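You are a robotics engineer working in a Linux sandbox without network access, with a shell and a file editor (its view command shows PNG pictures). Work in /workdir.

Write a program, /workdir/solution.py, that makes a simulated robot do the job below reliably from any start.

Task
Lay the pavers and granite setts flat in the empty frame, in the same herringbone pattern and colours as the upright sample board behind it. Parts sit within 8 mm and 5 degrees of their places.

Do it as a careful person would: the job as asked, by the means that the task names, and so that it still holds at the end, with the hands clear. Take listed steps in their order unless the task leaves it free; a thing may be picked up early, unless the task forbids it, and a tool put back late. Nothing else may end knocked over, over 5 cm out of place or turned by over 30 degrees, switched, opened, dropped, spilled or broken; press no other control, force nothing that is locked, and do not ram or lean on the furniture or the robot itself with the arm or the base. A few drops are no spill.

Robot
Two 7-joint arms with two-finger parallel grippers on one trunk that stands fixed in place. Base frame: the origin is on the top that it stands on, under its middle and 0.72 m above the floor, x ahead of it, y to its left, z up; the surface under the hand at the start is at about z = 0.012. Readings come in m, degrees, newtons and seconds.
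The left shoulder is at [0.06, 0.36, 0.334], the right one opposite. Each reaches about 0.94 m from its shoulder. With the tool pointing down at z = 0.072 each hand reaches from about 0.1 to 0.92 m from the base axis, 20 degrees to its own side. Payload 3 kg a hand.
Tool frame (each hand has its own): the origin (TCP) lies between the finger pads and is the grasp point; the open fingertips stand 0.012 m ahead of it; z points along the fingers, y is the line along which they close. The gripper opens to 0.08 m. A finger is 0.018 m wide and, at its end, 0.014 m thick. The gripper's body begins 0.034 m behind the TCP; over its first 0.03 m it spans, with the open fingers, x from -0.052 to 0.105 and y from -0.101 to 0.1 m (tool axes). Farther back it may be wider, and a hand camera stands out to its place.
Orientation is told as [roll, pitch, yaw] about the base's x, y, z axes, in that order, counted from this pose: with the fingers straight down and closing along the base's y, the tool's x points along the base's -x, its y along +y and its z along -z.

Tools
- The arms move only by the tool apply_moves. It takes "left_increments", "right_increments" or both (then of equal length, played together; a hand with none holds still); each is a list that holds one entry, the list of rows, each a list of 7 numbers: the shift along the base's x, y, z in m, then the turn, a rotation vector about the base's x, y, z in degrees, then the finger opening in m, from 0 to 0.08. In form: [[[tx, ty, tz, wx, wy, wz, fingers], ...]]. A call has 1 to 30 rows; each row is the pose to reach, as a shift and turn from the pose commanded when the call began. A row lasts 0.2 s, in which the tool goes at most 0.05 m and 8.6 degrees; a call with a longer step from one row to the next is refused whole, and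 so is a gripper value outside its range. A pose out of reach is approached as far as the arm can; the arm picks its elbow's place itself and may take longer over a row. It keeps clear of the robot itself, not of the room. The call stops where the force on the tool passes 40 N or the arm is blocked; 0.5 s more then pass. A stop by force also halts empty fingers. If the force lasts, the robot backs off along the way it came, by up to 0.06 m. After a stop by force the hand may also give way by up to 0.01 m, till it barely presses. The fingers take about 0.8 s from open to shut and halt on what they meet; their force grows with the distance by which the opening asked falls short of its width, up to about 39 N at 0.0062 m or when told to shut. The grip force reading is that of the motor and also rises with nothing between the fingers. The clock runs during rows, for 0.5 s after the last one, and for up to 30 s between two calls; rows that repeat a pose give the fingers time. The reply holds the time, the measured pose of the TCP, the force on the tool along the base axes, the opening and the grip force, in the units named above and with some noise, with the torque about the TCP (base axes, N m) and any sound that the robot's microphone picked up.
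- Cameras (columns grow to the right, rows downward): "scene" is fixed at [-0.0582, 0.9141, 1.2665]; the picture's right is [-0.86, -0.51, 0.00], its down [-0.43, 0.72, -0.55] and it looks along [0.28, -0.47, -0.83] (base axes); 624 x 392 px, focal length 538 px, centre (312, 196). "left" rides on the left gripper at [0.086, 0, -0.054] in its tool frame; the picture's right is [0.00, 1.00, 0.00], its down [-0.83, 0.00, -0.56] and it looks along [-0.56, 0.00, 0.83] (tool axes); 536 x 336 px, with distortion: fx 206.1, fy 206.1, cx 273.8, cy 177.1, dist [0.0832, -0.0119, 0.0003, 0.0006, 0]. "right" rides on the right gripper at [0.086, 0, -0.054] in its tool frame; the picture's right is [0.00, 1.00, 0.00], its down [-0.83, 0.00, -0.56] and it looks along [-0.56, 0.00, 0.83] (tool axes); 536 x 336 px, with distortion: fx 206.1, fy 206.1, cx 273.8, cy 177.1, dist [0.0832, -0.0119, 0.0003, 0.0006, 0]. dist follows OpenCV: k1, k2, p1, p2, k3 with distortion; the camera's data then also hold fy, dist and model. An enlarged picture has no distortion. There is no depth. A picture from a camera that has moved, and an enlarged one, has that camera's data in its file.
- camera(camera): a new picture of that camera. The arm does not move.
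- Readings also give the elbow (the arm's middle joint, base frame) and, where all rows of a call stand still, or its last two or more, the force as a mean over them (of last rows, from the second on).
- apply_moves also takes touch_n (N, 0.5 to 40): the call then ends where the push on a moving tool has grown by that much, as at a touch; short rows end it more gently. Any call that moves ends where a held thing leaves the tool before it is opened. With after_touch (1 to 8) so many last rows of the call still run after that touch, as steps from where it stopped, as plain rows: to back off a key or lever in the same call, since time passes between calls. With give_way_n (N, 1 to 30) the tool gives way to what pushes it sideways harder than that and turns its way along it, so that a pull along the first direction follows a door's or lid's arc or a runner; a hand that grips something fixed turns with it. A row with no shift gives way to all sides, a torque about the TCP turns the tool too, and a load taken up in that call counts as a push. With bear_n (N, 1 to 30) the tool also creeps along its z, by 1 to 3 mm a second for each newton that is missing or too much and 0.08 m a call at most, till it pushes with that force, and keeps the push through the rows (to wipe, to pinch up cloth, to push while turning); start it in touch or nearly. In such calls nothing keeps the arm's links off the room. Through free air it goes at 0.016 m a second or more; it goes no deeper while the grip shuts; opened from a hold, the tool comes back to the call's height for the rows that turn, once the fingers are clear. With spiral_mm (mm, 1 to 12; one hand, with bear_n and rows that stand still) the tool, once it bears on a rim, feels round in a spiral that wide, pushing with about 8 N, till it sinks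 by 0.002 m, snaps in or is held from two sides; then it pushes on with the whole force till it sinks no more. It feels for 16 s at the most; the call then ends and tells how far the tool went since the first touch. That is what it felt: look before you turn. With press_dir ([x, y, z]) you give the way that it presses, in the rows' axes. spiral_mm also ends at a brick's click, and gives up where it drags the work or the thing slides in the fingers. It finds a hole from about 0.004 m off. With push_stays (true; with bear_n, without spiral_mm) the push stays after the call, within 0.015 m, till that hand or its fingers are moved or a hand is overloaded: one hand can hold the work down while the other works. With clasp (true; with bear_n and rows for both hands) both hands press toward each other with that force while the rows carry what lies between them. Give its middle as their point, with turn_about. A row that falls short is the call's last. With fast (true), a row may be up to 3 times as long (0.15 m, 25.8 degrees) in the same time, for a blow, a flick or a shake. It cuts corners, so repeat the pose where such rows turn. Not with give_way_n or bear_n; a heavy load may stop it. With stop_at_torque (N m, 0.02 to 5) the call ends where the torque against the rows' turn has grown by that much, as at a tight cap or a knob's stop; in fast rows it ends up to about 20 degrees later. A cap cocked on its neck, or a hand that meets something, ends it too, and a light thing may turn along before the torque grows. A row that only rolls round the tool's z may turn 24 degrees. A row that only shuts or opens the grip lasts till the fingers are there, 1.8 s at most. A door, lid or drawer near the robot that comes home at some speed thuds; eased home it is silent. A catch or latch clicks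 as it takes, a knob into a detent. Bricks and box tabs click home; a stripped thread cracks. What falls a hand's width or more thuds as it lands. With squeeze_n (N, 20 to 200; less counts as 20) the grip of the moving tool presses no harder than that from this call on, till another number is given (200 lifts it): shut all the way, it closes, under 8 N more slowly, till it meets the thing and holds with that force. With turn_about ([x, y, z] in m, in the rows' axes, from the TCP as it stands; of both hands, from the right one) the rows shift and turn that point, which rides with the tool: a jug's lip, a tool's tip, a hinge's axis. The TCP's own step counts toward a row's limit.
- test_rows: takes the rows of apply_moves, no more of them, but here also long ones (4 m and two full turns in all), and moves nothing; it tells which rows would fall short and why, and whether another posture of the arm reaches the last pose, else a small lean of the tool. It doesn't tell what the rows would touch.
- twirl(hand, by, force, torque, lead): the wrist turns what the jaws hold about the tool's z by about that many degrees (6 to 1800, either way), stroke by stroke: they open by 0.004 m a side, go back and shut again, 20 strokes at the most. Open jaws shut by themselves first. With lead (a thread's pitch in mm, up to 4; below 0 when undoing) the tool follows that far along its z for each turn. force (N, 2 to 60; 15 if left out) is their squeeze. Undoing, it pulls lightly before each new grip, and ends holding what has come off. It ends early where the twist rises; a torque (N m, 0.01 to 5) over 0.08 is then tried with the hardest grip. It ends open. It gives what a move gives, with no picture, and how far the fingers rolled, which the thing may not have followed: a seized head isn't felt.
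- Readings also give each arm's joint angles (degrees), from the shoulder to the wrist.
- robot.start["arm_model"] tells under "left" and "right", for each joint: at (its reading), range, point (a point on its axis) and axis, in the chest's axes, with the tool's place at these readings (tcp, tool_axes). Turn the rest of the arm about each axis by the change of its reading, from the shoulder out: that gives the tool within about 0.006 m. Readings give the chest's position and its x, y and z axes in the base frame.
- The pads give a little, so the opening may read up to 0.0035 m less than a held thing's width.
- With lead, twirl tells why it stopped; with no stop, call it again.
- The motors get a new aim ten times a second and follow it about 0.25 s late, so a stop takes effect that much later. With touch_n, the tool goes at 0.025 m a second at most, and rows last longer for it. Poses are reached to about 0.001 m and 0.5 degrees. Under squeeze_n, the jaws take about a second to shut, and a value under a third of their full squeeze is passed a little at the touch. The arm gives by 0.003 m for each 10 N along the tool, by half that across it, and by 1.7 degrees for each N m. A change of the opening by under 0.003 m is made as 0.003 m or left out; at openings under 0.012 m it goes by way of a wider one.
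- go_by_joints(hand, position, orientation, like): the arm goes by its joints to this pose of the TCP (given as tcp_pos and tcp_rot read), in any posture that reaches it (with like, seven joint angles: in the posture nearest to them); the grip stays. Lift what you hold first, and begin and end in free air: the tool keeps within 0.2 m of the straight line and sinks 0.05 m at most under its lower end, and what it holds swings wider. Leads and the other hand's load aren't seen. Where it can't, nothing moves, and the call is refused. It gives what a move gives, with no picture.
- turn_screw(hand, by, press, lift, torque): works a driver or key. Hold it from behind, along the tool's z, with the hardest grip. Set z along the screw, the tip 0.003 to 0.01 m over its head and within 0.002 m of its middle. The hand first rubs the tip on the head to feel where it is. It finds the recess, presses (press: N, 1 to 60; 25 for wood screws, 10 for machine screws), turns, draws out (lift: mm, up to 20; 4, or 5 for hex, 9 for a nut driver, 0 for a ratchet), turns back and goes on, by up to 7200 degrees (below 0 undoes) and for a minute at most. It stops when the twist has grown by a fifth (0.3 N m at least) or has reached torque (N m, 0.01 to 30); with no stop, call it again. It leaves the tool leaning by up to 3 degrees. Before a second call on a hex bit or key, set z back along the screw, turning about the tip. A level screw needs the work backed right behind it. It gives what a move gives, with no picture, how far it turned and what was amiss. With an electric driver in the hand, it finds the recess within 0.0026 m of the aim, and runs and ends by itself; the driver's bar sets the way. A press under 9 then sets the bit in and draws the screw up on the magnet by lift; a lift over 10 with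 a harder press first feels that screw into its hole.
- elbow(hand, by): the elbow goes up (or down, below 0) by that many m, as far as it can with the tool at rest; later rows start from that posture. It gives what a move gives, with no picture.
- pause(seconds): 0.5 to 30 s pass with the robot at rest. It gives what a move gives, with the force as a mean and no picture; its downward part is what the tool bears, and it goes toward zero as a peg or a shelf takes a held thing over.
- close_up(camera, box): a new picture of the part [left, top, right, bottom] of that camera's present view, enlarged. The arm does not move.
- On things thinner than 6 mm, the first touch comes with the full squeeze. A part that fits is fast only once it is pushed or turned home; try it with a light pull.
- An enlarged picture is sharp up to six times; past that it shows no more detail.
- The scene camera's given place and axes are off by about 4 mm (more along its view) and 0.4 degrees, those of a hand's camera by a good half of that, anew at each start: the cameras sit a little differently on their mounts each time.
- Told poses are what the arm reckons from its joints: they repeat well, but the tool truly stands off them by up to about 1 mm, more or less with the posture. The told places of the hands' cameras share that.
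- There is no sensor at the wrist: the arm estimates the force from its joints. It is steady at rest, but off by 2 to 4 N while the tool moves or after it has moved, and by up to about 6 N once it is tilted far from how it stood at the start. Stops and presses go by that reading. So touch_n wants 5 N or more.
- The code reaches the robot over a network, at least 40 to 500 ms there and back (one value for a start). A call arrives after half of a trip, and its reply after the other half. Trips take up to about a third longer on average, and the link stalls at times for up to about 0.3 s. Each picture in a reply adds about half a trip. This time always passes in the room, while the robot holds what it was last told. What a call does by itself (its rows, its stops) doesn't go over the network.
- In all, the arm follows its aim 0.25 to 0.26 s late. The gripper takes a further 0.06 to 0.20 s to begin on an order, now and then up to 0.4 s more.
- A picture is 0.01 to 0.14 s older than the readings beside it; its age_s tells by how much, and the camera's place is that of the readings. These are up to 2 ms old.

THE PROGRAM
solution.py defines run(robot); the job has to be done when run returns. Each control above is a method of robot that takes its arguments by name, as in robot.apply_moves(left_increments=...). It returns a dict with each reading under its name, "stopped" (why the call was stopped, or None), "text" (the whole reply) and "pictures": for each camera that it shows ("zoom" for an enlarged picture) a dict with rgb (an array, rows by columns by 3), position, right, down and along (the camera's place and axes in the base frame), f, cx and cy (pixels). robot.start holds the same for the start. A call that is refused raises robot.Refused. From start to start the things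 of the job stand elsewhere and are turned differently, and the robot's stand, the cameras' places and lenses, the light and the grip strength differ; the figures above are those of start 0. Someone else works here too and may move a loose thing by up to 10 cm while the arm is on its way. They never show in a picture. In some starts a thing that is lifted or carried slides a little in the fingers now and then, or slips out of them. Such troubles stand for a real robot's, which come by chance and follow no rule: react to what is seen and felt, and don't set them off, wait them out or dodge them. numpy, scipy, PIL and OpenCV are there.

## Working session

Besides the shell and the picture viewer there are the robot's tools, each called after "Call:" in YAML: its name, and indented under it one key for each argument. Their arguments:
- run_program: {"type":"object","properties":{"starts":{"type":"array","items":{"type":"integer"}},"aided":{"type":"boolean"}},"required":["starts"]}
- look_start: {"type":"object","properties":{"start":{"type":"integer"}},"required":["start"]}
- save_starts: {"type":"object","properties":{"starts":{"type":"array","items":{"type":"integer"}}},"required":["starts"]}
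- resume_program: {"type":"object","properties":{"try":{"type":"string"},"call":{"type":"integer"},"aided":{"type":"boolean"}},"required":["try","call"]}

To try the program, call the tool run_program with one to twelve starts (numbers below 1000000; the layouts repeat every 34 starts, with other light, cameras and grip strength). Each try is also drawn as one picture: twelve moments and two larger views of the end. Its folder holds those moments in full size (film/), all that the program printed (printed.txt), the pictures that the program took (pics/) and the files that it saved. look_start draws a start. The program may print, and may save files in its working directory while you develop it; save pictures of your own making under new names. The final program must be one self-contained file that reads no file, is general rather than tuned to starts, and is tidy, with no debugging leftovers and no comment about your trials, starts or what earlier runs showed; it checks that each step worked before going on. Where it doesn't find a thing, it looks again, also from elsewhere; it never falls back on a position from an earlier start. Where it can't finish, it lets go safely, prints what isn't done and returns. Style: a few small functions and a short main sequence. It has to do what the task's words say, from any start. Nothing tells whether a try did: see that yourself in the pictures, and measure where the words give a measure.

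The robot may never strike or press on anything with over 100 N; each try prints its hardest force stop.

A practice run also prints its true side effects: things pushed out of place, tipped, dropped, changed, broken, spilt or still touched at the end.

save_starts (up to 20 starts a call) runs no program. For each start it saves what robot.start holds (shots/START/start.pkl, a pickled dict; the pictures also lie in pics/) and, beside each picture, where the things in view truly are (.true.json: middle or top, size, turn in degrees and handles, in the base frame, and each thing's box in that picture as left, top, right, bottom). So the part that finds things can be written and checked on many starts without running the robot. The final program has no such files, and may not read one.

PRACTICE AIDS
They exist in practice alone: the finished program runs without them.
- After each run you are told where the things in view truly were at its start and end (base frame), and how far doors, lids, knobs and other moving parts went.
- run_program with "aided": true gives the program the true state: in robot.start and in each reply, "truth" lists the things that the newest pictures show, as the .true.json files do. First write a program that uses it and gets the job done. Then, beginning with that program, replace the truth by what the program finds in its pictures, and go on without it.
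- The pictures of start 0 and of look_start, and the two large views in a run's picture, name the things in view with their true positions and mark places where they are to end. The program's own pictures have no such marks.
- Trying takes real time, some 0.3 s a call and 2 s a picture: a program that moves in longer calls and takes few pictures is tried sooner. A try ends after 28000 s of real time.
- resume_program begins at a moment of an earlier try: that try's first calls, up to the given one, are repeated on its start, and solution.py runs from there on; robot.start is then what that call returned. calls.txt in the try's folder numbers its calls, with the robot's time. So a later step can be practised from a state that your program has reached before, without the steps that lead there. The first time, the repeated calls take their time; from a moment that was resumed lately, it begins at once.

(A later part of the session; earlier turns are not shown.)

```bash
cd /workdir && python3 dev/build.py final && python3 -m py_compile solution.py && echo compiled; awk 'length>120' solution.py; grep -nE "#D|truth|TRUTH|open\(|log\(|SITE" solution.py; wc solution.py; cp solution.py tmp/final_d.py; python3 -m pyflakes solution.py 2>&1 | head; cat solution.py | sed -n 1,330p
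```

```text
1002 lines
compiled
132:        r, g, b = np.log(picture["rgb"].astype(np.float32) + 8).transpose(2, 0, 1)
186:        edges = [np.log((s + 0.005) / (s + 0.15)) for s in steps]
266:    return np.log((step + 0.005) / (step + 0.15) * (0.15 + 0.85 * looks_like(part.kind, core))) @ weights
 1002  6286 50355 solution.py
python3.13: No module named pyflakes
"""Lays pavers and setts in the frame, in the pattern of the sample board.

A pose is [x, y, z, roll, pitch, yaw] in metres and degrees. In a hand's own axes,
x points away from its camera, y along the line of the jaws and z up the fingers.
"""
import itertools
from collections import Counter, namedtuple

import cv2
import numpy as np
from scipy.ndimage import gaussian_filter1d
from scipy.optimize import least_squares, linear_sum_assignment, minimize
from scipy.spatial.transform import Rotation

LONG, WIDE, THICK = 0.102, 0.05, 0.03
SIZES = {"red": (LONG, WIDE, THICK), "beige": (LONG, WIDE, THICK), "grey": (WIDE, WIDE, THICK)}
GRID, CELL = (4, 7), 0.052
OPENING = np.multiply(GRID, CELL)
RIM, RIM_TOP, BED = 0.014, 0.026, 0.012
BOARD = np.array([0.256, 0, 0.137, 0, -55, 0])  # about where the sample's face stands, seen from the frame
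SNUG, SNUG_SHIFT, RIM_GAP = (0.9846, 0.9885), (0.0008, 0.0005), 0.0024  # how closely the parts are set
TIP, DEPTH = 0.0125, 0.017  # how far the fingertips reach past the TCP, and down a gripped part's sides
FLAT = np.array([0.004, 0.004, 0, 0, 0, 4])  # how widely the pose of a lying part is sought
ANYHOW = np.array([0.03, 0.03, 0.012, 15, 15, 60])  # and that of one which has fallen
UP, SIDES = np.array([0, 0, 1.0]), np.array([[1, 0, 0], [0, 1, 0], [-1, 0, 0], [0, -1, 0]])


# ---------------------------------------------------------------- geometry

def turn(pose):
    return Rotation.from_euler("xyz", pose[..., 3:], degrees=True)


def at(x=0.0, y=0.0, z=0.0, roll=0.0, pitch=0.0, yaw=0.0):
    return np.array([x, y, z, roll, pitch, yaw], float)


def placed(pose, points):
    return pose[:3] + points @ turn(pose).as_matrix().T


def local(pose, points):
    return (points - pose[:3]) @ turn(pose).as_matrix()


def compose(base, pose):
    return np.r_[placed(base, pose[:3]), (turn(base) * turn(pose)).as_euler("xyz", degrees=True)]


def relative(base, pose):
    return np.r_[local(base, pose[:3]), (turn(base).inv() * turn(pose)).as_euler("xyz", degrees=True)]


def lattice(*ticks):
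    return np.array(list(itertools.product(*ticks)), float)


class Box:
    def __init__(self, kind, size, pose):
        self.kind, self.size, self.pose = kind, np.array(size, float), np.array(pose, float)

    def points(self, count=(5, 3, 2), share=1.0):
        return placed(self.pose, lattice(*(np.linspace(-0.5, 0.5, n) for n in count)) * self.size * share)

    def moved(self, pose):
        return Box(self.kind, self.size, pose)

    def flat(self):
        return not self.pose[3:5].any()

    def on_edge(self):
        return self.size[2] > THICK

    def twins(self):
        """The yaws by which the box can be turned without looking different."""
        return range(0, 360, 90 if self.size[0] == self.size[1] else 180)

    def distance(self, points):
        out = abs(local(self.pose, points)) - self.size / 2
        return np.linalg.norm(np.maximum(out, 0), axis=-1) + np.minimum(out.max(-1), 0)

    def hides(self, eye, points):
        eye, half = local(self.pose, eye), self.size / 2 - 0.001
        cuts = np.sort(np.array([-half - eye, half - eye])[:, None] / (local(self.pose, points) - eye + 1e-12), 0)
        enter, leave = cuts[0].max(-1), cuts[1].min(-1)
        return (enter < leave) & (enter < 1) & (leave > 0)


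class Frame:
    """The frame, with its pose on the table under the middle of the bed."""

    def __init__(self, pose):
        self.pose = pose

    def rims(self):
        x, y = (OPENING + RIM) / 2
        return [Box("rim", size, compose(self.pose, at(side * dx, side * dy, RIM_TOP / 2))) for side in (-1, 1)
                for dx, dy, size in ((x, 0, (RIM, 2 * y + RIM, RIM_TOP)), (0, y, (2 * x + RIM, RIM, RIM_TOP)))]

    def edges(self, only_bed):
        """The edges of the rim's walls in short pieces: rows of start, end and the wall's normal."""
        rows = []
        for out in SIDES:
            for grown, height, normal, side in ((0, BED + 0.0015, -out, -UP), (0, RIM_TOP, -out, UP),
                                                (2 * RIM, RIM_TOP, out, UP)):
                size = np.r_[OPENING + grown, 0]
                along = np.cross(normal, side) * size
                ticks = np.linspace(-0.48, 0.48, round(abs(along).max() / 0.025))
                ends = out * size / 2 + UP * height + np.outer(ticks, along)
                rows += [[*a, *b, *normal] for a, b in zip(ends, ends[1:])]
        return np.array([row for row in rows if row[2] < RIM_TOP or not only_bed])


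def fingers(hand, width, margin=0.0):
    """The boxes of the two finger ends and of the wider parts above them."""
    return [Box("finger", np.add(size, 2 * margin), compose(hand, at(0, side * (width / 2 + out), z)))
            for side in (-1, 1) for size, out, z in (((0.018, 0.014, 0.02), 0.007, -0.002),
                                                     ((0.022, 0.03, 0.04), 0.019, 0.028))]


# ---------------------------------------------------------------- seeing

class View:
    """A hand camera's picture as lightness, warmth and greenness relative to the wooden table."""

    def __init__(self, picture, mount, bias, own):
        self.mount, self.own = mount, own
        self.axes = np.array([picture[k] for k in ("right", "down", "along")], float)
        self.place = picture["position"] - bias
        f, cx, cy = (picture[k] for k in ("f", "cx", "cy"))
        self.lens = np.array([[f, 0, cx - 0.5], [0, f, cy - 0.5], [0, 0, 1]])
        r, g, b = np.log(picture["rgb"].astype(np.float32) + 8).transpose(2, 0, 1)
        image = np.dstack([(r + g + b) / 3, r - b, 2 * g - r - b])
        wood = (image[..., 1] > 0.2) & (image[..., 1] < 0.7) & (abs(image[..., 2]) < 0.2)
        self.image = image - np.median(image[wood], axis=0)

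    def eye(self):
        return self.place + self.mount[:3] @ self.axes

    def matrix(self):
        fix = Rotation.from_rotvec(self.mount[3:]).as_matrix()
        return self.lens @ fix @ np.c_[self.axes, -self.axes @ self.eye()]

    def project(self, points):
        matrix = self.matrix()
        rays = points @ matrix[:, :3].T + matrix[:, 3]
        return rays[..., :2] / np.maximum(rays[..., 2:], 1e-3)

    def sample(self, pixels):
        table = pixels.reshape(-1, pixels.shape[-2], 2).astype(np.float32)
        colours = cv2.remap(self.image, table, None, cv2.INTER_LINEAR, borderMode=cv2.BORDER_REPLICATE)
        return colours.reshape(*pixels.shape[:-1], 3)

    def sees(self, points, blockers):
        pixels = self.project(points)
        clear = ((pixels > 4) & (pixels < np.subtract(self.image.shape[1::-1], 5))).all(-1)
        for box in [*self.own, *blockers]:
            clear &= ~box.hides(self.eye(), points)
        return clear


def looks_like(kind, colours):
    light, warm, green = np.moveaxis(colours, -1, 0)
    if kind == "red":
        return (green < -0.3) & (warm > 0.15)
    if kind == "grey":
        return (warm < -0.25) & (green < -0.04) & (abs(light + 0.2) < 0.58)
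    if kind == "beige":
        washed_out = (light > 0.05) & (abs(warm + 0.2) < 0.22) & (abs(green - 0.07) < 0.2)
        return washed_out | (light > -0.2) & (abs(warm + 0.1) < 0.2) & (abs(green - 0.04) < 0.12)
    return abs(warm) < 0.3


def rectangles(view, centre, reach, sizes, step=0.002):
    """Level rectangles of the given colours and sizes at the height of centre: (score, kind, pose), best first."""
    n, rim = int(reach / step) + 30, 30
    mean, slope = np.full(11, 1 / 11, np.float32), np.float32([-0.5, -0.5, 0, 0.5, 0.5])
    found = []
    for yaw in range(-45, 45, 5):
        axes = turn(at(yaw=yaw)).as_matrix()
        grid = np.c_[axes[:, :2] * step, centre - axes @ [n * step, n * step, 0]]
        plan = cv2.warpPerspective(view.image, view.matrix() @ np.r_[grid, [[0, 0, 1]]], (2 * n + 1,) * 2,
                                   flags=cv2.WARP_INVERSE_MAP | cv2.INTER_LINEAR, borderMode=cv2.BORDER_REPLICATE)
        steps = [np.sqrt(cv2.sepFilter2D(plan, -1, *kernels) ** 2 @ np.float32([1, 1, 2]))
                 for kernels in ((slope, mean), (mean, slope))]
        edges = [np.log((s + 0.005) / (s + 0.15)) for s in steps]
        for kind, size in sizes.items():
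            tint = looks_like(kind, cv2.blur(plan, (3, 3))).astype(np.float32)
            for a, b in {(size[0], size[1]), (size[1], size[0])}:
                outline = [np.roll(edges[axis], (-round(side * across / step), -round(t * along / step)),
                                   (1 - axis, axis))
                           for axis, (across, along) in enumerate(((a, b), (b, a))) for side in (-0.5, 0.5)
                           for t in (np.arange(round(along / 0.025)) + 0.5) / round(along / 0.025) - 0.5]
                cover = cv2.blur(tint, (int(a / step - 3) | 1, int(b / step - 3) | 1))
                score = np.exp(np.mean(outline, 0)) * cover ** 2
                peaks = (score == cv2.dilate(score, np.ones((9, 9)))) & (score > 0.35)
                found += [(score[row, col], kind, at(*grid @ [col, row, 1], yaw=yaw + 90 * (a != size[0])))
                          for row, col in np.argwhere(peaks[rim:-rim, rim:-rim]) + rim]
    best = []
    for candidate in sorted(found, key=lambda f: -f[0]):
        if all(np.linalg.norm((candidate[2] - other[2])[:3]) > 0.03 for other in best):
            best.append(candidate)
    return best


def trace(view, frame, edges, reach):
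    """Seeks the frame's visible edges in the picture. Gives their middles, normals and lines (nan if not found)."""
    a, b = placed(frame.pose, edges[:, :3]), placed(frame.pose, edges[:, 3:6])
    span = np.linalg.norm(view.eye() - a, axis=1)
    facing = (turn(frame.pose).apply(edges[:, 6:9]) * (view.eye() - a)).sum(1) / span
    keep = (facing > 0.25) & view.sees(a, frame.rims()) & view.sees(b, frame.rims())
    if not keep.any():
        return np.zeros((0, 3)), np.zeros((0, 2)), np.zeros(0)
    edges, a, b = edges[keep], view.project(a[keep]), view.project(b[keep])
    normal = (b - a) @ [[0, -1], [1, 0]] / np.linalg.norm(b - a, axis=1, keepdims=True)
    radius = np.clip(reach * view.lens[0, 0] / span[keep, None], 1.5, 12)
    offsets = np.arange(-16, 16.1, 0.5)
    strip = np.linspace(a, b, 16, axis=1)[:, :, None] + normal[:, None, None] * offsets[:, None]
    slope = gaussian_filter1d(view.sample(strip).mean(1), 1.6, axis=1, order=1)
    darkening = np.where(slope[..., 0] > 0, 0, np.sqrt(slope ** 2 @ [4, 4, 8]))
    low, mid, high = darkening[:, :-2], darkening[:, 1:-1], darkening[:, 2:]
    shift = offsets[1:-1] + 0.25 * (high - low) / (2 * mid - high - low + 1e-9)
    rank = np.where((mid > low) & (mid >= high) & (abs(shift) < 1.5 * radius), mid * np.exp(-(shift / radius) ** 2), 0)
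    shift = np.where(rank.max(1) > 0.015, shift[np.arange(len(rank)), rank.argmax(1)], np.nan)
    middles = (edges[:, :3] + edges[:, 3:6]) / 2
    return middles, normal, (view.project(placed(frame.pose, middles)) * normal).sum(1) + shift


def fit(frame, views, spread, reaches, only_bed, mount_spread=(0,) * 6):
    """Fits the frame's pose, and the camera's mount if asked, to the pictures. Gives the share of edges that agree."""
    spread, edges = np.r_[spread, mount_spread], frame.edges(only_bed)
    start, mount, free = frame.pose, views[0].mount.copy(), spread > 0

    def misses(change):
        full = np.zeros(12)
        full[free] = change * spread[free]
        frame.pose = compose(start, full[:6])
        views[0].mount[:] = mount + full[6:]
        return np.concatenate([(view.project(placed(frame.pose, middles)) * normal).sum(1) - line
                               for view, (middles, normal, line) in zip(views, traces)])

    change = np.zeros(free.sum())
    for reach in reaches:
        traces = [trace(view, frame, edges, reach) for view in views]
        soft = 200 * reach
        change = least_squares(lambda c: np.r_[np.arcsinh(np.nan_to_num(misses(c)) / soft) * soft / 0.4, c],
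                               change, loss="soft_l1", xtol=1e-3, ftol=1e-3).x
        agree = abs(misses(change)) < 1
    return agree.sum() / max(len(agree), 6)


def border(size, offsets):
    """Points by the outline of a box's top, by half side, place along it and offset outward."""
    along = np.linspace(-0.44, 0.44, 10).reshape(2, 5, 1, 1)
    return np.concatenate([(out + UP) * size / 2 + along * np.cross(out, UP) * size + np.outer(offsets, out)
                           for out in SIDES])


def likeness(view, part, poses, blur, weights):
    """How well the picture shows the outline and the colour of the part's top at each pose, as a logarithm."""
    points = border(part.size, [-0.009, -0.0015 - blur, 0.0005 + blur])
    turns = turn(poses).as_matrix().transpose(0, 2, 1)
    colours = view.sample(view.project(points.reshape(-1, 3) @ turns + poses[:, None, :3]))
    core, inside, outside = np.moveaxis(colours.reshape(len(poses), *points.shape).mean(2), 2, 0)
    step = np.sqrt((outside - inside) ** 2 @ [1, 1, 2])
    return np.log((step + 0.005) / (step + 0.15) * (0.15 + 0.85 * looks_like(part.kind, core))) @ weights


def seek(part, views, spread, blockers=(), count=500):
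    """Moves the part to where it best matches the pictures, by ever finer trials. Gives that match, 0 to 1."""
    edge, beside = placed(part.pose, border(part.size, [0, 0.001])[:, 2]).swapaxes(0, 1)
    sharpness = [np.linalg.norm(view.project(beside) - view.project(edge), axis=1) for view in views]
    weights = np.add([view.sees(edge, blockers) for view in views], 0.02) * sharpness
    poses, rng = part.pose[None], np.random.default_rng(0)
    for scale in np.geomspace(1, 0.0003 / spread[0], 8):
        poses = np.r_[poses, rng.choice(poses, count) + rng.normal(size=(count, 6)) * spread * scale]
        blur = min(0.3 * spread[0] * scale, 0.004)
        scores = sum(likeness(view, part, poses, blur, w) for view, w in zip(views, weights / weights.sum()))
        scores -= sum(200 * np.maximum(0.012 - box.distance(poses[:, :3]), 0) for box in blockers)
        poses = poses[np.argsort(-scores)[:count // 25]]
    part.pose = np.median(poses[:5], 0)
    return np.exp(scores.max())


def jaw_line(view, pose):
    """The axis of a held part that runs from one jaw to the other."""
    return np.round(view.axes[0] @ turn(pose).as_matrix())


def grain(view, size, pose):
    """The fine mottling on the top and the near end of a held part, each weighted by how large it looks."""
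    across, faces = jaw_line(view, pose), []
    for normal in (UP, np.cross(UP, across)):
        axes = np.array([across, np.cross(normal, across)])
        ticks = np.meshgrid(*[np.arange(0.004, side - 0.004, 0.001) - side / 2 for side in abs(axes) @ size])
        pixels = view.project(placed(pose, np.dstack(ticks) @ axes + normal * size / 2))
        area = cv2.contourArea(pixels[[0, -1, -1, 0], [0, 0, -1, -1]].astype(np.float32), oriented=True)
        light = view.sample(pixels)[..., 0]
        fine = cv2.GaussianBlur(light, (0, 0), 0.8) - cv2.GaussianBlur(light, (0, 0), 3)
        fine = np.tanh(fine / (2 * np.median(abs(fine)) + 1e-6))
        faces += [fine.ravel() * np.sqrt(max(area, 1) / fine.size)]
    return np.concatenate(faces) / (np.linalg.norm(np.concatenate(faces)) + 1e-6)


def follow(view, size, pose, known_grain):
    """Finds where a part with this grain has slid to between the jaws. Gives its pose."""
    across = jaw_line(view, pose)

    def slid(step):
        return compose(pose, np.r_[(step[0] * np.cross(across, UP) + step[1] * UP) / 1000, step[2] * across])

    def mismatch(step):
        return -grain(view, size, slid(step)) @ known_grain + 0.004 * np.linalg.norm(step)

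    rough = min(lattice(np.arange(-7.5, 8, 1.5), np.arange(-15, 2, 1.5), np.arange(-20, 21, 2.5)), key=mismatch)
    best = minimize(mismatch, rough, method="Nelder-Mead",
                    options={"initial_simplex": rough + np.eye(4, 3), "xatol": 0.05, "fatol": 0.001})
    return slid(best.x)


# ---------------------------------------------------------------- moving

class Arm:
    def __init__(self, robot, name):
        self.robot, self.name, self.side = robot, name, 1 if name == "left" else -1
        self.mount, self.bias = np.zeros(6), np.zeros(3)
        self.home = at(0.36, 0.6 * self.side, 0.35)
        self.read(robot.start)
        self.aim, self.opening = self.pose, 0.08
```

```bash
cd /workdir && sed -n '330,$p' solution.py | head -c 29000
```

```text
    def unwound(self, pose):
        """The pose with its yaw in the range that this wrist can turn through."""
        middle = -60 * self.side
        return np.r_[pose[:5], (pose[5] - middle + 180) % 360 - 180 + middle]

    def strain(self, pose):
        """How awkward the pose is for this arm: twisted, folded or stretched."""
        span = np.linalg.norm(compose(pose, at(z=0.21))[:2] - (0.06, 0.36 * self.side))
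        twist = (self.unwound(pose)[5] + 60 * self.side) / 120
        return twist ** 2 + 4 * abs(span - 0.5) + 100 * max(0.31 - span, 0) + 400 * max(span - 0.8, 0)

    def read(self, reply):
        self.pose = self.unwound(np.r_[reply[self.name + "_tcp_pos"] - self.bias, reply[self.name + "_tcp_rot"]])
        self.width = reply[self.name + "_width"]

    def path(self, poses, stride, swing):
        poses, path = [self.aim, *map(self.unwound, poses)], []
        for a, b in zip(poses, poses[1:]):
            count = max(np.linalg.norm((b - a)[:3]) / stride, np.linalg.norm((b - a)[3:]) / swing)
            path += list(np.linspace(a, b, int(count) + 2)[1:])
        return path

    def rows(self, path):
        rows = [np.r_[(pose - self.aim)[:3], (turn(pose) * turn(self.aim).inv()).as_rotvec(degrees=True), self.opening]
                for pose in path]
        return {self.name + "_increments": [np.array(rows).tolist()]}

    def reaches(self, *poses):
        return "fall short" not in self.robot.test_rows(**self.rows(self.path(poses, 2, 80)))["text"]

    def move(self, *poses, opening=None, stride=0.04, **options):
        """Goes through the poses and tells whether the hand arrived."""
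        self.opening = self.opening if opening is None else min(opening, 0.08)
        path = self.path(poses, stride, 7.5)
        for first in range(0, len(path), 22):
            leg = path[first:first + 22]
            reply = self.robot.apply_moves(**self.rows(leg + leg[-1:]), **options)
            self.read(reply)
            miss = (abs(self.pose - leg[-1]) / (0.0015, 0.0015, 0.0015, 1, 1, 1)).max()
            self.aim = self.pose if reply["stopped"] or miss > 1 else 0.8 * leg[-1] + 0.2 * self.pose
            if reply["stopped"] or miss > 7:
                return False
        return miss < 2

    def lift(self, height=0.13):
        """Raises the hand straight up or, where the arm is too folded for that, along the fingers."""
        if not self.move(np.r_[self.aim[:2], max(self.aim[2], height), self.aim[3:]]):
            self.move(compose(self.aim, at(z=0.06)))

    def rest(self):
        """Takes up the home pose with the elbow in its usual place."""
        try:
            self.read(self.robot.go_by_joints(hand=self.name, position=self.home[:3].tolist(), orientation=[0, 0, 0],
                                              like=[-35, -35, 0, 145, 0, 70, 0]))
            self.aim = self.pose
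        except self.robot.Refused:
            self.move(self.home)

    def release(self):
        """Opens the jaws a little; if something stops them, slightly higher up."""
        opening = self.width + 0.008
        return any(self.move(self.aim + at(z=rise), opening=opening) for rise in (0, 0.002, 0.002))

    def set_down(self):
        """Lowers what the hand may still hold till it touches, and lets go."""
        self.read(self.robot.pause(seconds=1))
        if self.opening == 0 and self.width > 0.025:
            self.move(np.r_[self.aim[:2], 0.02, self.aim[3:]], stride=0.002, touch_n=8)
            self.release()

    def holds(self, part):
        return self.opening == 0 and abs(self.width - part.size[1]) < 0.004

    def look(self):
        reply = self.robot.close_up(camera=self.name, box=[0, 0, 536, 336])
        return View(reply["pictures"]["zoom"], self.mount, self.bias, fingers(self.pose, self.width, 0.004))


# ---------------------------------------------------------------- what is known of the table

def read_board(view, frame):
    """Finds the sample behind the frame. Gives its pose and the places in the frame, or None."""
    cells = lattice(np.arange(GRID[0]) - (GRID[0] - 1) / 2, np.arange(GRID[1]) - (GRID[1] - 1) / 2, [0]) * CELL
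    patch = lattice(*[np.linspace(-0.0235, 0.0235, 7)] * 2, [0])

    def shares(pose):
        colours = view.sample(view.project(placed(pose, cells[:, None] + patch)))
        return np.array([looks_like(kind, colours).mean(1) for kind in SIZES])

    def joint(a, b):
        """How dark a line runs between two cells."""
        across = (b - a) / CELL
        ticks = lattice(np.linspace(-0.01, 0.01, 21), np.linspace(-0.015, 0.015, 9))
        strip = (a + b) / 2 + ticks @ [across, across[[1, 0, 2]]]
        light = view.sample(view.project(placed(board, strip)))[:, 0].reshape(21, 9).mean(1)
        return np.median(light) - light.min()

    near = np.arange(-0.04, 0.041, 0.004)
    board = max((compose(frame.pose, BOARD + at(*shift)) for shift in lattice(near, 2 * near)),
                key=lambda pose: shares(pose).max(0).sum())
    if shares(board).max(0).min() < 0.4:
        return None
    kinds = np.array(list(SIZES))[shares(board).argmax(0)]
    places = [Box("grey", SIZES["grey"], at(*cell[:2], BED + THICK / 2)) for cell in cells[kinds == "grey"]]
    for kind in ("red", "beige"):
        odd = np.round((cells - cells[0]).sum(1) / CELL) % 2 == 1
        first, second = cells[(kinds == kind) & odd], cells[(kinds == kind) & ~odd]
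        cost = np.array([[joint(a, b) if np.linalg.norm(a - b) < 1.1 * CELL else 100 for b in second] for a in first])
        if len(first) != len(second) or cost[linear_sum_assignment(cost)].sum() >= 100:
            return None
        for a, b in zip(first, second[linear_sum_assignment(cost)[1]]):
            pose = at(*(a + b)[:2] / 2, BED + THICK / 2, yaw=90 * np.isclose(a[0], b[0]))
            places.append(Box(kind, SIZES[kind], pose))
    return board, places


def offset(part, pose):
    """The part's pose in the axes of another pose, with its yaw taken the nearest way round."""
    off, period = relative(pose, part.pose), part.twins()[1]
    off[5] = (off[5] + period / 2) % period - period / 2
    return off


def clearance(points, boxes):
    return min([box.distance(points).min() for box in boxes], default=1.0)


def apart(boxes, part):
    """The boxes that don't take up the same spot as the part."""
    return [box for box in boxes if box.distance(part.pose[:3]) > -0.005]


class Site:
    def __init__(self, frame, board, places):
        self.frame, self.places, self.parts, self.tried = frame, places, [], []
        ledge = at(*relative(frame.pose, board)[:2] + [0.025, 0], 0.025)
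        self.board = [Box("board", (0.29, 0.396, 0.05), compose(board, at(0.037, 0, -0.025))),
                      Box("board", (0.2, 0.4, 0.05), compose(frame.pose, ledge))]
        self.lugs = [Box("lug", (0.026, 0.024, 0.014), compose(frame.pose, at(y=side * (OPENING[1] / 2 + RIM + 0.01))))
                     for side in (-1, 1)]

    def obstacles(self, without=None):
        return self.board + self.lugs + self.frame.rims() + [part for part in self.parts if part is not without]

    def near(self, part):
        """What a hand at this part could run into."""
        table = Box("table", (3, 3, 0.1), at(z=-0.05))
        return [table] + [box for box in self.obstacles(part) if box.distance(part.pose[:3]) < 0.16]

    def goal(self, place):
        """Where a part is put: a little toward the far left corner, to leave room for the last ones."""
        limit = (OPENING - np.ptp(place.points(), axis=0)[:2]) / 2 - RIM_GAP
        snug = np.clip(place.pose[:2] * SNUG + SNUG_SHIFT, -limit, limit)
        return compose(self.frame.pose, np.r_[snug, place.pose[2:]])

    def filler(self, place):
        """The part that sits in this place, if any."""
        pose = compose(self.frame.pose, place.pose)
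        for part in self.parts:
            off = offset(part, pose)
            if part.kind == place.kind and np.linalg.norm(off[:3]) < 0.006 and abs(off[3:]).max() < 3.5:
                return part
        return None

    def empty(self):
        return [place for place in self.places if not self.filler(place)]

    def loose(self):
        laid = [self.filler(place) for place in self.places]
        return [part for part in self.parts if part not in laid]

    def missing(self):
        """The kind of each part that the pattern needs and that hasn't been found."""
        needed, found = (Counter(box.kind for box in boxes) for boxes in (self.places, self.parts))
        return list((needed - found).elements())

    def due(self):
        """The empty places that have no other empty one on their far or left side."""
        def follows(place, other):
            touching = np.ptp(place.points(), axis=0)[:2] / 2 + np.ptp(other.points(), axis=0)[:2] / 2
            return (abs((other.pose - place.pose)[:2] - 0.006 * np.eye(2)) < touching).all(1).any()

        empty = self.empty()
        return [place for place in empty if not any(follows(place, other) for other in empty if other is not place)]

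    def framed(self, point):
        return (abs(local(self.frame.pose, point)[:2]) < OPENING / 2).all()

    def restings(self, part):
        """The poses in which a part could rest about here: as it is, flat on the bed, or leaning on a rim."""
        step, flat = RIM_TOP - BED, at(*part.pose[:2], BED + THICK / 2, yaw=part.pose[5])
        if not self.framed(flat[:3]) or abs(part.pose - flat)[2] > 0.009:
            return [part.pose]
        leaning = [np.r_[UP * step / 2, np.cross(out, UP) * np.degrees(np.arcsin(step / (abs(out) @ part.size)))]
                   for out in SIDES if not self.framed(placed(flat, out * (part.size / 2 + 0.008)))]
        return [part.pose] * (not part.flat()) + [flat] + [compose(flat, pose) for pose in leaning]

    def recheck(self, part, views, blockers):
        """Seeks a known part again in each of these poses, and gives the best match."""
        guesses = [part.moved(pose) for pose in self.restings(part)]
        scores = [seek(guess, views, FLAT, blockers) for guess in guesses]
        best = np.argmax([score + 0.06 * (guess.flat() == part.flat()) for score, guess in zip(scores, guesses)])
        part.pose = guesses[best].pose
        return scores[best]

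    def observe(self, views, centre, reach):
        """Checks the known parts around centre against the pictures and adds those that are new in the last one."""
        def in_sight(part):
            seen = views[-1].sees(part.points()[1::2], apart(self.obstacles(), part)).mean() > 0.75
            return seen and abs(part.pose[:2] - centre[:2]).max() < reach

        known = [part for part in self.parts if in_sight(part)]
        fresh = [Box(kind, SIZES[kind], pose - at(z=THICK / 2)) for level in (0, BED)
                 for _, kind, pose in rectangles(views[-1], np.r_[centre[:2], level + THICK], reach, SIZES)
                 if self.framed(pose[:3]) == (level == BED)]
        self.parts = [part for part in self.parts if part not in known]
        tall = [part for part in known if not part.flat()]
        scores = {part: self.recheck(part, views, self.obstacles() + apart(tall, part)) + 0.1 for part in known}
        scores |= {part: seek(part, views, FLAT, self.obstacles() + apart(tall, part))
                   for part in filter(in_sight, fresh)}
        for part in sorted(scores, key=scores.get, reverse=True):
            doubtful = self.framed(part.pose[:3]) and part.kind not in self.missing()  # bare bed can look like a paver
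            if scores[part] > (0.66 if doubtful else 0.52) and clearance(part.points(share=0.7), self.obstacles()) > 0:
                self.parts.append(part)

    def search(self, views, centre):
        """Looks around centre for missing parts that lean on something, lie on top of it or stand on edge."""
        for kind in set(self.missing()):
            guesses = [Box(kind, np.take(SIZES[kind], axes), at(*centre[:2], 0.04)) for axes in ([0, 1, 2], [0, 2, 1])]
            scores = [seek(part, views, ANYHOW, self.near(part), 10000) for part in guesses]
            if max(scores) > 0.52:
                self.parts.append(guesses[np.argmax(scores)])


# ---------------------------------------------------------------- planning

Grip = namedtuple("Grip", "action cost hand opening part_in_hand")


def tip_points(hand, opening):
    return np.concatenate([tip.points((7, 7, 2)) for tip in fingers(hand, opening)[::2]])


def body_points(hand):
    bar = Box("body", (0.066, 0.204, 0.03), compose(hand, at(z=0.049)))
    camera = Box("body", (0.157, 0.05, 0.03), compose(hand, at(-0.0265, 0, 0.049)))
    wrist = Box("body", (0.1, 0.1, 0.16), compose(hand, at(z=0.165))).points((4, 4, 9))
    return np.concatenate([wrist, *(box.points((9, 11, 2)) for box in [bar, camera, *fingers(hand, 0.06)[1::2]])])


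def finger_gaps(hand, half_width, obstacles):
    """How far from the part each finger should come down, to stay between it and its neighbours."""
    steps, gaps = np.arange(0.0005, 0.0285, 0.0005), []
    for side in (1, -1):
        sweep = lattice(side * (half_width + steps), np.linspace(-0.011, 0.011, 9), [-TIP, 0])
        points = placed(hand, sweep[:, [1, 0, 2]])
        blocked = np.any([box.distance(points).reshape(len(steps), -1).min(1) < 0.0005 for box in obstacles], 0)
        gaps.append(((steps[blocked].min() if blocked.any() else steps[-1]) - 0.014) / 2)
    return np.array(gaps)


def hand_poses(site, part, yaws, depths):
    """Poses of the hand over the part that keep its body clear: (cost, pose, the part's pose in the hand)."""
    obstacles = site.near(part)
    for yaw, shift, depth, tilt in lattice(yaws, (0, -0.12, 0.12, -0.24, 0.24), depths, (0, -15, 15, -27, 30, 38)):
        on_part = at(shift * part.size[1 if yaw % 180 else 0], 0, part.size[2] / 2 + TIP - depth, pitch=tilt)
        hand = compose(compose(part.pose, at(yaw=yaw)), on_part)
        room = clearance(body_points(hand), obstacles + [part])
        if room > 0.003:
            cost = (shift / 0.25) ** 2 + (depths[0] - depth) / 0.002 + abs(hand[3:5]).sum() / 10 + (room < 0.008)
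            yield cost, hand, relative(compose(at(yaw=yaw), on_part), at())


def grips(site, part, goal):
    """The ways to take a part between the fingers."""
    obstacles, found = site.near(part), []
    for cost, hand, part_in_hand in hand_poses(site, part, part.twins(), (DEPTH, 0.012)):
        gaps = finger_gaps(hand, part.size[1] / 2, obstacles)
        if gaps.min() >= 0.0015:
            cost += (max(0.005 - gaps.min(), 0) / 0.002) ** 2
            centred = compose(hand, at(y=(gaps[0] - gaps[1]) / 2))
            found.append(Grip(carry, cost, centred, part.size[1] + gaps.sum(), part_in_hand))
    return found


def presses(site, part):
    """The ways to set the fingertips on top of a part, to drag it. Tilted ones tend to skid."""
    return [Grip(drag, cost + abs(part_in_hand[3:5]).sum() / 3, hand, 0.014, part_in_hand)
            for cost, hand, part_in_hand in hand_poses(site, part, range(0, 360, 45), [0])]


def pushes(site, part, goal):
    """The ways to ease a part home: from a free side where it sticks out of its place, or else from on top."""
    found, level = presses(site, part) if part.flat() else [], np.r_[part.pose[:2], goal[2:5], part.pose[5]]
    for yaw, side in itertools.product(range(0, 360, 90), (-1, 1)):
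        across, along = np.roll(part.size[:2], yaw // 90)
        beside = compose(at(yaw=yaw), at(side * (across / 2 + 0.009), 0, THICK / 2 + TIP - 0.01))
        foot = (side * local(compose(level, beside), part.points()[::2])[:, 0]).max()
        hand, opening = compose(compose(level, beside), at(side * (foot + 0.013))), along - 0.036
        tips = tip_points(hand, opening)
        sticks_out = (side * local(compose(goal, beside), tips)[:, 0]).max() - 0.013
        if sticks_out > 0.002 and clearance(np.r_[tips, body_points(hand)], site.near(part)) > 0.0015:
            found.append(Grip(shove, -4 - 500 * sticks_out, hand, opening, relative(beside, at())))
    return found


def rakes(site, part, goal):
    """The ways to move a part aside: from on top, or with the back of a finger behind it."""
    found = presses(site, part)
    for cost, hand, part_in_hand in hand_poses(site, part, range(0, 360, 90), [0.012]):
        ahead = local(hand, goal[:3])[1]
        behind = at(y=np.sign(ahead) * (local(hand, part.points())[:, 1].max() + 0.025))
        hand = compose(hand, -behind)
        if abs(ahead) > 0.015 and clearance(np.r_[tip_points(hand, 0.014), body_points(hand)], site.near(part)) > 0.003:
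            found.append(Grip(rake, cost + 1.5, hand, 0.014, part_in_hand + behind))
    return found


def alike(grip, other):
    return grip.action is other.action and abs(relative(grip.part_in_hand, other.part_in_hand)[3:]).max() < 1


def holding_pose(part_pose, part_in_hand):
    return compose(part_pose, relative(part_in_hand, at()))


def backed(hand, distance=0.09):
    return compose(hand, at(z=distance))


def route(site, start, goal):
    """Waypoints to the goal along the lane between the robot and the board."""
    lane = site.frame.pose[0] + np.array([-0.05, 0.05])
    return [np.r_[np.clip(pose[0], *lane), pose[1:]] for pose in (start, goal)] + [goal]


def over(site, hand, part, part_in_hand):
    """The hand's pose raised so that the held part clears all that lies about."""
    top = max([BED + THICK] + [other.points()[:, 2].max() for other in site.parts])
    return hand + at(z=top + 0.024 + part.size[2] / 2 - compose(hand, part_in_hand)[2])


def headroom(site, part, hand):
    """How far above this pose the hand has to stay, so as not to touch the part's new neighbours."""
    points = np.r_[tip_points(hand, part.size[1]), tip_points(hand, part.size[1] + 0.01), body_points(hand)]
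    near = [box for box in site.obstacles(part) if box.distance(points).min() < 0.03]
    return next((z for z in np.arange(0.001, 0.03, 0.0005) if clearance(points + [0, 0, z], near) > 0.0025), 0.03)


def fillings(site):
    """The moves (part, goal) that would fill a place which is due and clear."""
    loose, goals = site.loose(), [place.moved(site.goal(place)) for place in site.due()]
    return [(part, goal.pose) for goal in goals for part in loose if part.kind == goal.kind and not part.on_edge()
            and clearance(goal.points((9, 5, 3)), [other for other in loose if other is not part]) > 0.003]


def layings(site):
    return [(part, goal) for part, goal in fillings(site) if part.flat()]


def nudges(site):
    """The moves of parts that lie or lean nearly in their place."""
    offsets = [(part, goal, offset(part, goal)) for part, goal in fillings(site)]
    return [(part, np.r_[goal[:5], part.pose[5] - off[5]]) for part, goal, off in offsets
            if site.framed(part.pose[:3]) and np.linalg.norm(off[:3]) < 0.025 and abs(off[3:]).max() < 25]


def clearings(site):
    """The moves that take a part which is askew or in the way to a free spot on the table."""
    def room(part, spot):
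        needed = Box(part.kind, (part.size[0], 0.14 if part.on_edge() else WIDE, part.size[2]), spot)
        free = clearance(needed.points((9, 9, 2)), site.obstacles(part))
        return min(free, 0.03) - 0.02 * np.linalg.norm((spot - part.pose)[:2])

    wanted = [part for part in site.loose() if part.kind in [place.kind for place in site.due()]]
    grid, moves = lattice(np.arange(-0.15, 0.1, 0.04), np.arange(-0.44, 0.45, 0.04), (0, 90)), []
    for part in site.loose():
        others = [other for other in wanted if other is not part]
        if not part.flat() or site.framed(part.pose[:3]) or clearance(part.points(), others) < 0.022:
            spots = [compose(site.frame.pose, at(x, y, part.size[2] / 2, yaw=yaw)) for x, y, yaw in grid]
            spots = sorted((spot for spot in spots if not site.framed(spot[:3])), key=lambda spot: -room(part, spot))
            moves += [(part, spot) for spot in spots[:4] if room(part, spot) > 0]
    return moves


def shifts(site):
    """The moves that slide a part which can't be gripped to where the hand has more room."""
    bases = [Box("base", (0.4, 0.4, 1), at(0.06, y)) for y in (-0.36, 0.36)]
    back = Box("back", (0.2, 3, 1), compose(site.frame.pose, at(BOARD[0] + 0.1)))

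    def room(part, step):
        points, near = part.points((15, 8, 3)), site.near(part)[1:]
        way = [clearance(points + step[:3] * t, near) for t in np.linspace(0, 1, 9)]
        far = clearance((part.pose + step)[None, :3], [*bases, back, *site.board]) - 0.08
        if min(way) < min(way[0] - 0.0005, 0.003):
            return -1
        return min(way[-1], 0.03) + min(far, 0) - 0.05 * np.linalg.norm(step)

    steps = [at(*step) for step in lattice(*[np.arange(-0.06, 0.061, 0.02)] * 2)]
    kinds = [place.kind for place in site.due()]
    best = [(part, max(steps, key=lambda step: room(part, step))) for part in site.loose()
            if part.kind in kinds or site.framed(part.pose[:3]) or not part.flat()]
    return [(part, part.pose + step) for part, step in best if np.linalg.norm(step) > 0.01]


def choose(site, arms, moves, ways):
    """The easiest of the moves that a hand can make in one of these ways: (arm, part, grip, goal), or None."""
    options, found = [], {part: ways(site, part, goal) for part, goal in dict(moves).items()}
    for (part, goal), arm in itertools.product(moves, arms):
        tried = [grip for other, spot, grip in site.tried if other is arm and part.distance(spot) < 0]
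        for grip in found[part]:
            repeats = sum(alike(other, grip) for other in tried)
            cost = grip.cost + arm.strain(grip.hand) + 3 * repeats ** 2 - 3 * site.framed(part.pose[:3])
            options.append((cost, arm, part, grip, goal))
    for cost, arm, part, grip, goal in sorted(options, key=lambda option: option[0]):
        if cost > 40:
            break
        park(site, [other for other in arms if other is not arm])
        there = [*route(site, arm.aim, backed(grip.hand)), grip.hand]
        if not arm.reaches(*there):
            continue
        carried = grip.action is carry
        ends = [compose(goal, at(yaw=yaw)) for yaw in (part.twins() if carried else [0])]
        for end in sorted(ends, key=lambda end: abs(holding_pose(end, grip.part_in_hand)[5] + 30 * arm.side)):
            hand = holding_pose(end, grip.part_in_hand)
            onward = [there[-2], *route(site, there[-2], backed(hand))] if carried else []
            room = 0.027 - headroom(site, part, hand) if carried else clearance(body_points(hand), site.obstacles(part))
            if room > 0.003 and arm.reaches(*there, *onward, hand):
                return arm, part, grip, end
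    return None


# ---------------------------------------------------------------- steps

def park(site, arms):
    for arm in arms:
        if np.linalg.norm((arm.aim - arm.home)[:3]) > 0.01:
            arm.move(*route(site, arm.aim, arm.home), opening=0.08)
            arm.rest()


def approach(site, arm, part, grip, goal, ways):
    """Goes over the part and looks at it again. Gives the grip as it fits now, or None."""
    site.tried.append((arm, part.pose[:3], grip))
    arrived = arm.move(*route(site, arm.aim, backed(grip.hand)), opening=0.07)
    site.observe([arm.look()], part.pose[:3], 0.11)
    still = ways(site, part, goal) if arrived and part in site.loose() else []
    same = [other for other in still if alike(other, grip)]
    return min(same, key=lambda other: other.cost + 50 * np.linalg.norm((other.hand - grip.hand)[:3]), default=None)


def take(site, arm, part, grip):
    """Grips the part and lifts it. Gives its pose in the hand and its grain, or None."""
    above = backed(grip.hand, DEPTH + 0.009)
    if arm.move(above, opening=grip.opening) and arm.move(grip.hand, stride=0.003, touch_n=8):
        arm.move(grip.hand, opening=0)
        view, part.pose = arm.look(), compose(arm.pose, grip.part_in_hand)
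        if arm.holds(part):
            site.parts.remove(part)
            arm.move(backed(grip.hand, 0.03), over(site, backed(grip.hand, 0.05), part, grip.part_in_hand))
            return grip.part_in_hand, grain(view, part.size, part.pose)
        arm.move(arm.aim, opening=grip.opening)
    return None


def roomiest(box, obstacles, limit=0.008):
    """The small level shift that takes the box well clear of its neighbours."""
    points = box.points((15, 8, 2))
    near = [other for other in obstacles if other.distance(points).min() < 2 * limit]
    steps = lattice(*[np.linspace(-limit, limit, 17)] * 2, [0])
    return at(*min(steps, key=lambda s: s @ s * 200 + sum(np.exp(-o.distance(points + s).min() / 0.001) for o in near)))


def lower(site, arm, part, part_in_hand, goal):
    """Lowers the part beside its neighbours, pushes them home and goes as deep as the fingers allow."""
    hand = holding_pose(goal, part_in_hand)
    aside, rise = roomiest(part.moved(goal), site.parts), headroom(site, part, hand)
    level = hand + at(z=max(RIM_TOP + 0.003 - BED, rise))
    if arm.move(over(site, hand, part, part_in_hand) + aside, hand + aside + at(z=THICK + 0.008), touch_n=12):
        arm.move(level + aside, level - np.clip(aside, -0.001, 0.001), stride=0.0035, touch_n=12)
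    if arm.holds(part) and arm.pose[2] < level[2] + 0.002:
        arm.move(level, hand + at(z=rise), stride=0.0035, touch_n=12)
    return np.linalg.norm((arm.pose - hand)[:2]) < 0.003 and (arm.pose - hand)[2] < max(rise + 0.002, 0.008)


def put(site, arm, part, load, goal):
    """Carries the held part to the goal, allowing for a slide in the fingers. Tells whether it got there."""
    part_in_hand, known_grain = load
    start, end = (over(site, hand, part, part_in_hand) for hand in (arm.aim, holding_pose(goal, part_in_hand)))
    if not (arm.holds(part) and arm.move(start, *(route(site, start, end) if abs(start - end)[1] > 0.03 else [end]))):
        return False
    pose = follow(arm.look(), part.size, compose(arm.pose, part_in_hand), known_grain)
    return lower(site, arm, part, relative(arm.pose, pose), goal)


def topple(arm):
    """Tips the part that stands between the open fingers over onto its face."""
    arm.move(arm.aim + at(z=0.002), opening=0.08)
    arc = [compose(arm.aim, at(0, y, z)) for y, z in ((0.024, 0), (0.04, 0.012), (0.056, 0.017))]
    arm.move(*arc, stride=0.003, touch_n=15)


def carry(site, arm, part, grip, goal):
    """Takes the part to the goal, or back to where it was if it won't go down there."""
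    origin, load = part.pose, take(site, arm, part, grip)
    for pose in (goal, goal, origin) if load else ():
        if put(site, arm, part, load, pose) and arm.holds(part) and arm.release():
            part.pose = pose
            site.parts.append(part)
            if part.on_edge() and pose is goal:
                topple(arm)
            return
    arm.set_down()


def drag(site, arm, part, grip, goal):
    """Sets the fingertips on the part, presses lightly and slides it to the goal."""
    step = (arm.unwound(holding_pose(goal, grip.part_in_hand)) - arm.unwound(grip.hand)) * (1, 1, 0, 0, 0, 1)
    step[5] = (step[5] + 180) % 360 - 180
    if arm.move(backed(grip.hand, 0.008), opening=grip.opening):
        if not arm.move(backed(grip.hand, -0.006), stride=0.001, touch_n=6):
            top, press, stride = arm.aim, at(z=-0.002), max(np.linalg.norm(step[:2]) / 15, 0.001)
            arm.move(top + press, top + press + step, top + step, stride=stride, touch_n=20)
            part.pose = part.pose + (arm.pose - top) * (1, 1, 0, 0, 0, 1)


def shove(site, arm, part, grip, goal):
    """Comes down beside the part and pushes it square to the goal."""
    if arm.move(backed(grip.hand, 0.016), opening=grip.opening) and arm.move(grip.hand, stride=0.002, touch_n=8):
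        if arm.move(holding_pose(goal, grip.part_in_hand), stride=0.001, touch_n=12):
            part.pose = goal
        arm.move(grip.hand)


def rake(site, arm, part, grip, goal):
    """Pushes the part toward the goal, as far as that lies straight ahead of the finger."""
    line = turn(grip.hand).apply([0, 1, 0])
    shove(site, arm, part, grip, part.pose + at(*line * (line @ (goal - part.pose)[:3])))


def check(site, arm, centre, expected):
    """Lifts the hand and looks at centre; if an expected part is gone, from other sides too."""
    arm.lift()
    views = []
    for dx, yaw in ((0, None), (0.03, 0), (0, -90), (-0.02, 45)):
        pose = np.r_[centre[:2] + (dx, 0), arm.aim[2:] if yaw is None else (0.16, 0, 0, yaw * arm.side)]
        way = route(site, arm.aim, pose) if np.linalg.norm(pose - arm.aim) > 0.02 else [pose]
        if clearance(body_points(pose), site.board) > 0.01 and arm.reaches(*way):
            arm.move(*way, opening=0.08)
            views.append(arm.look())
            site.observe(views, centre, 0.13)
            if expected <= set(site.parts):
                return
    if views:
        site.search(views, centre)


def survey(site, arms, l
```

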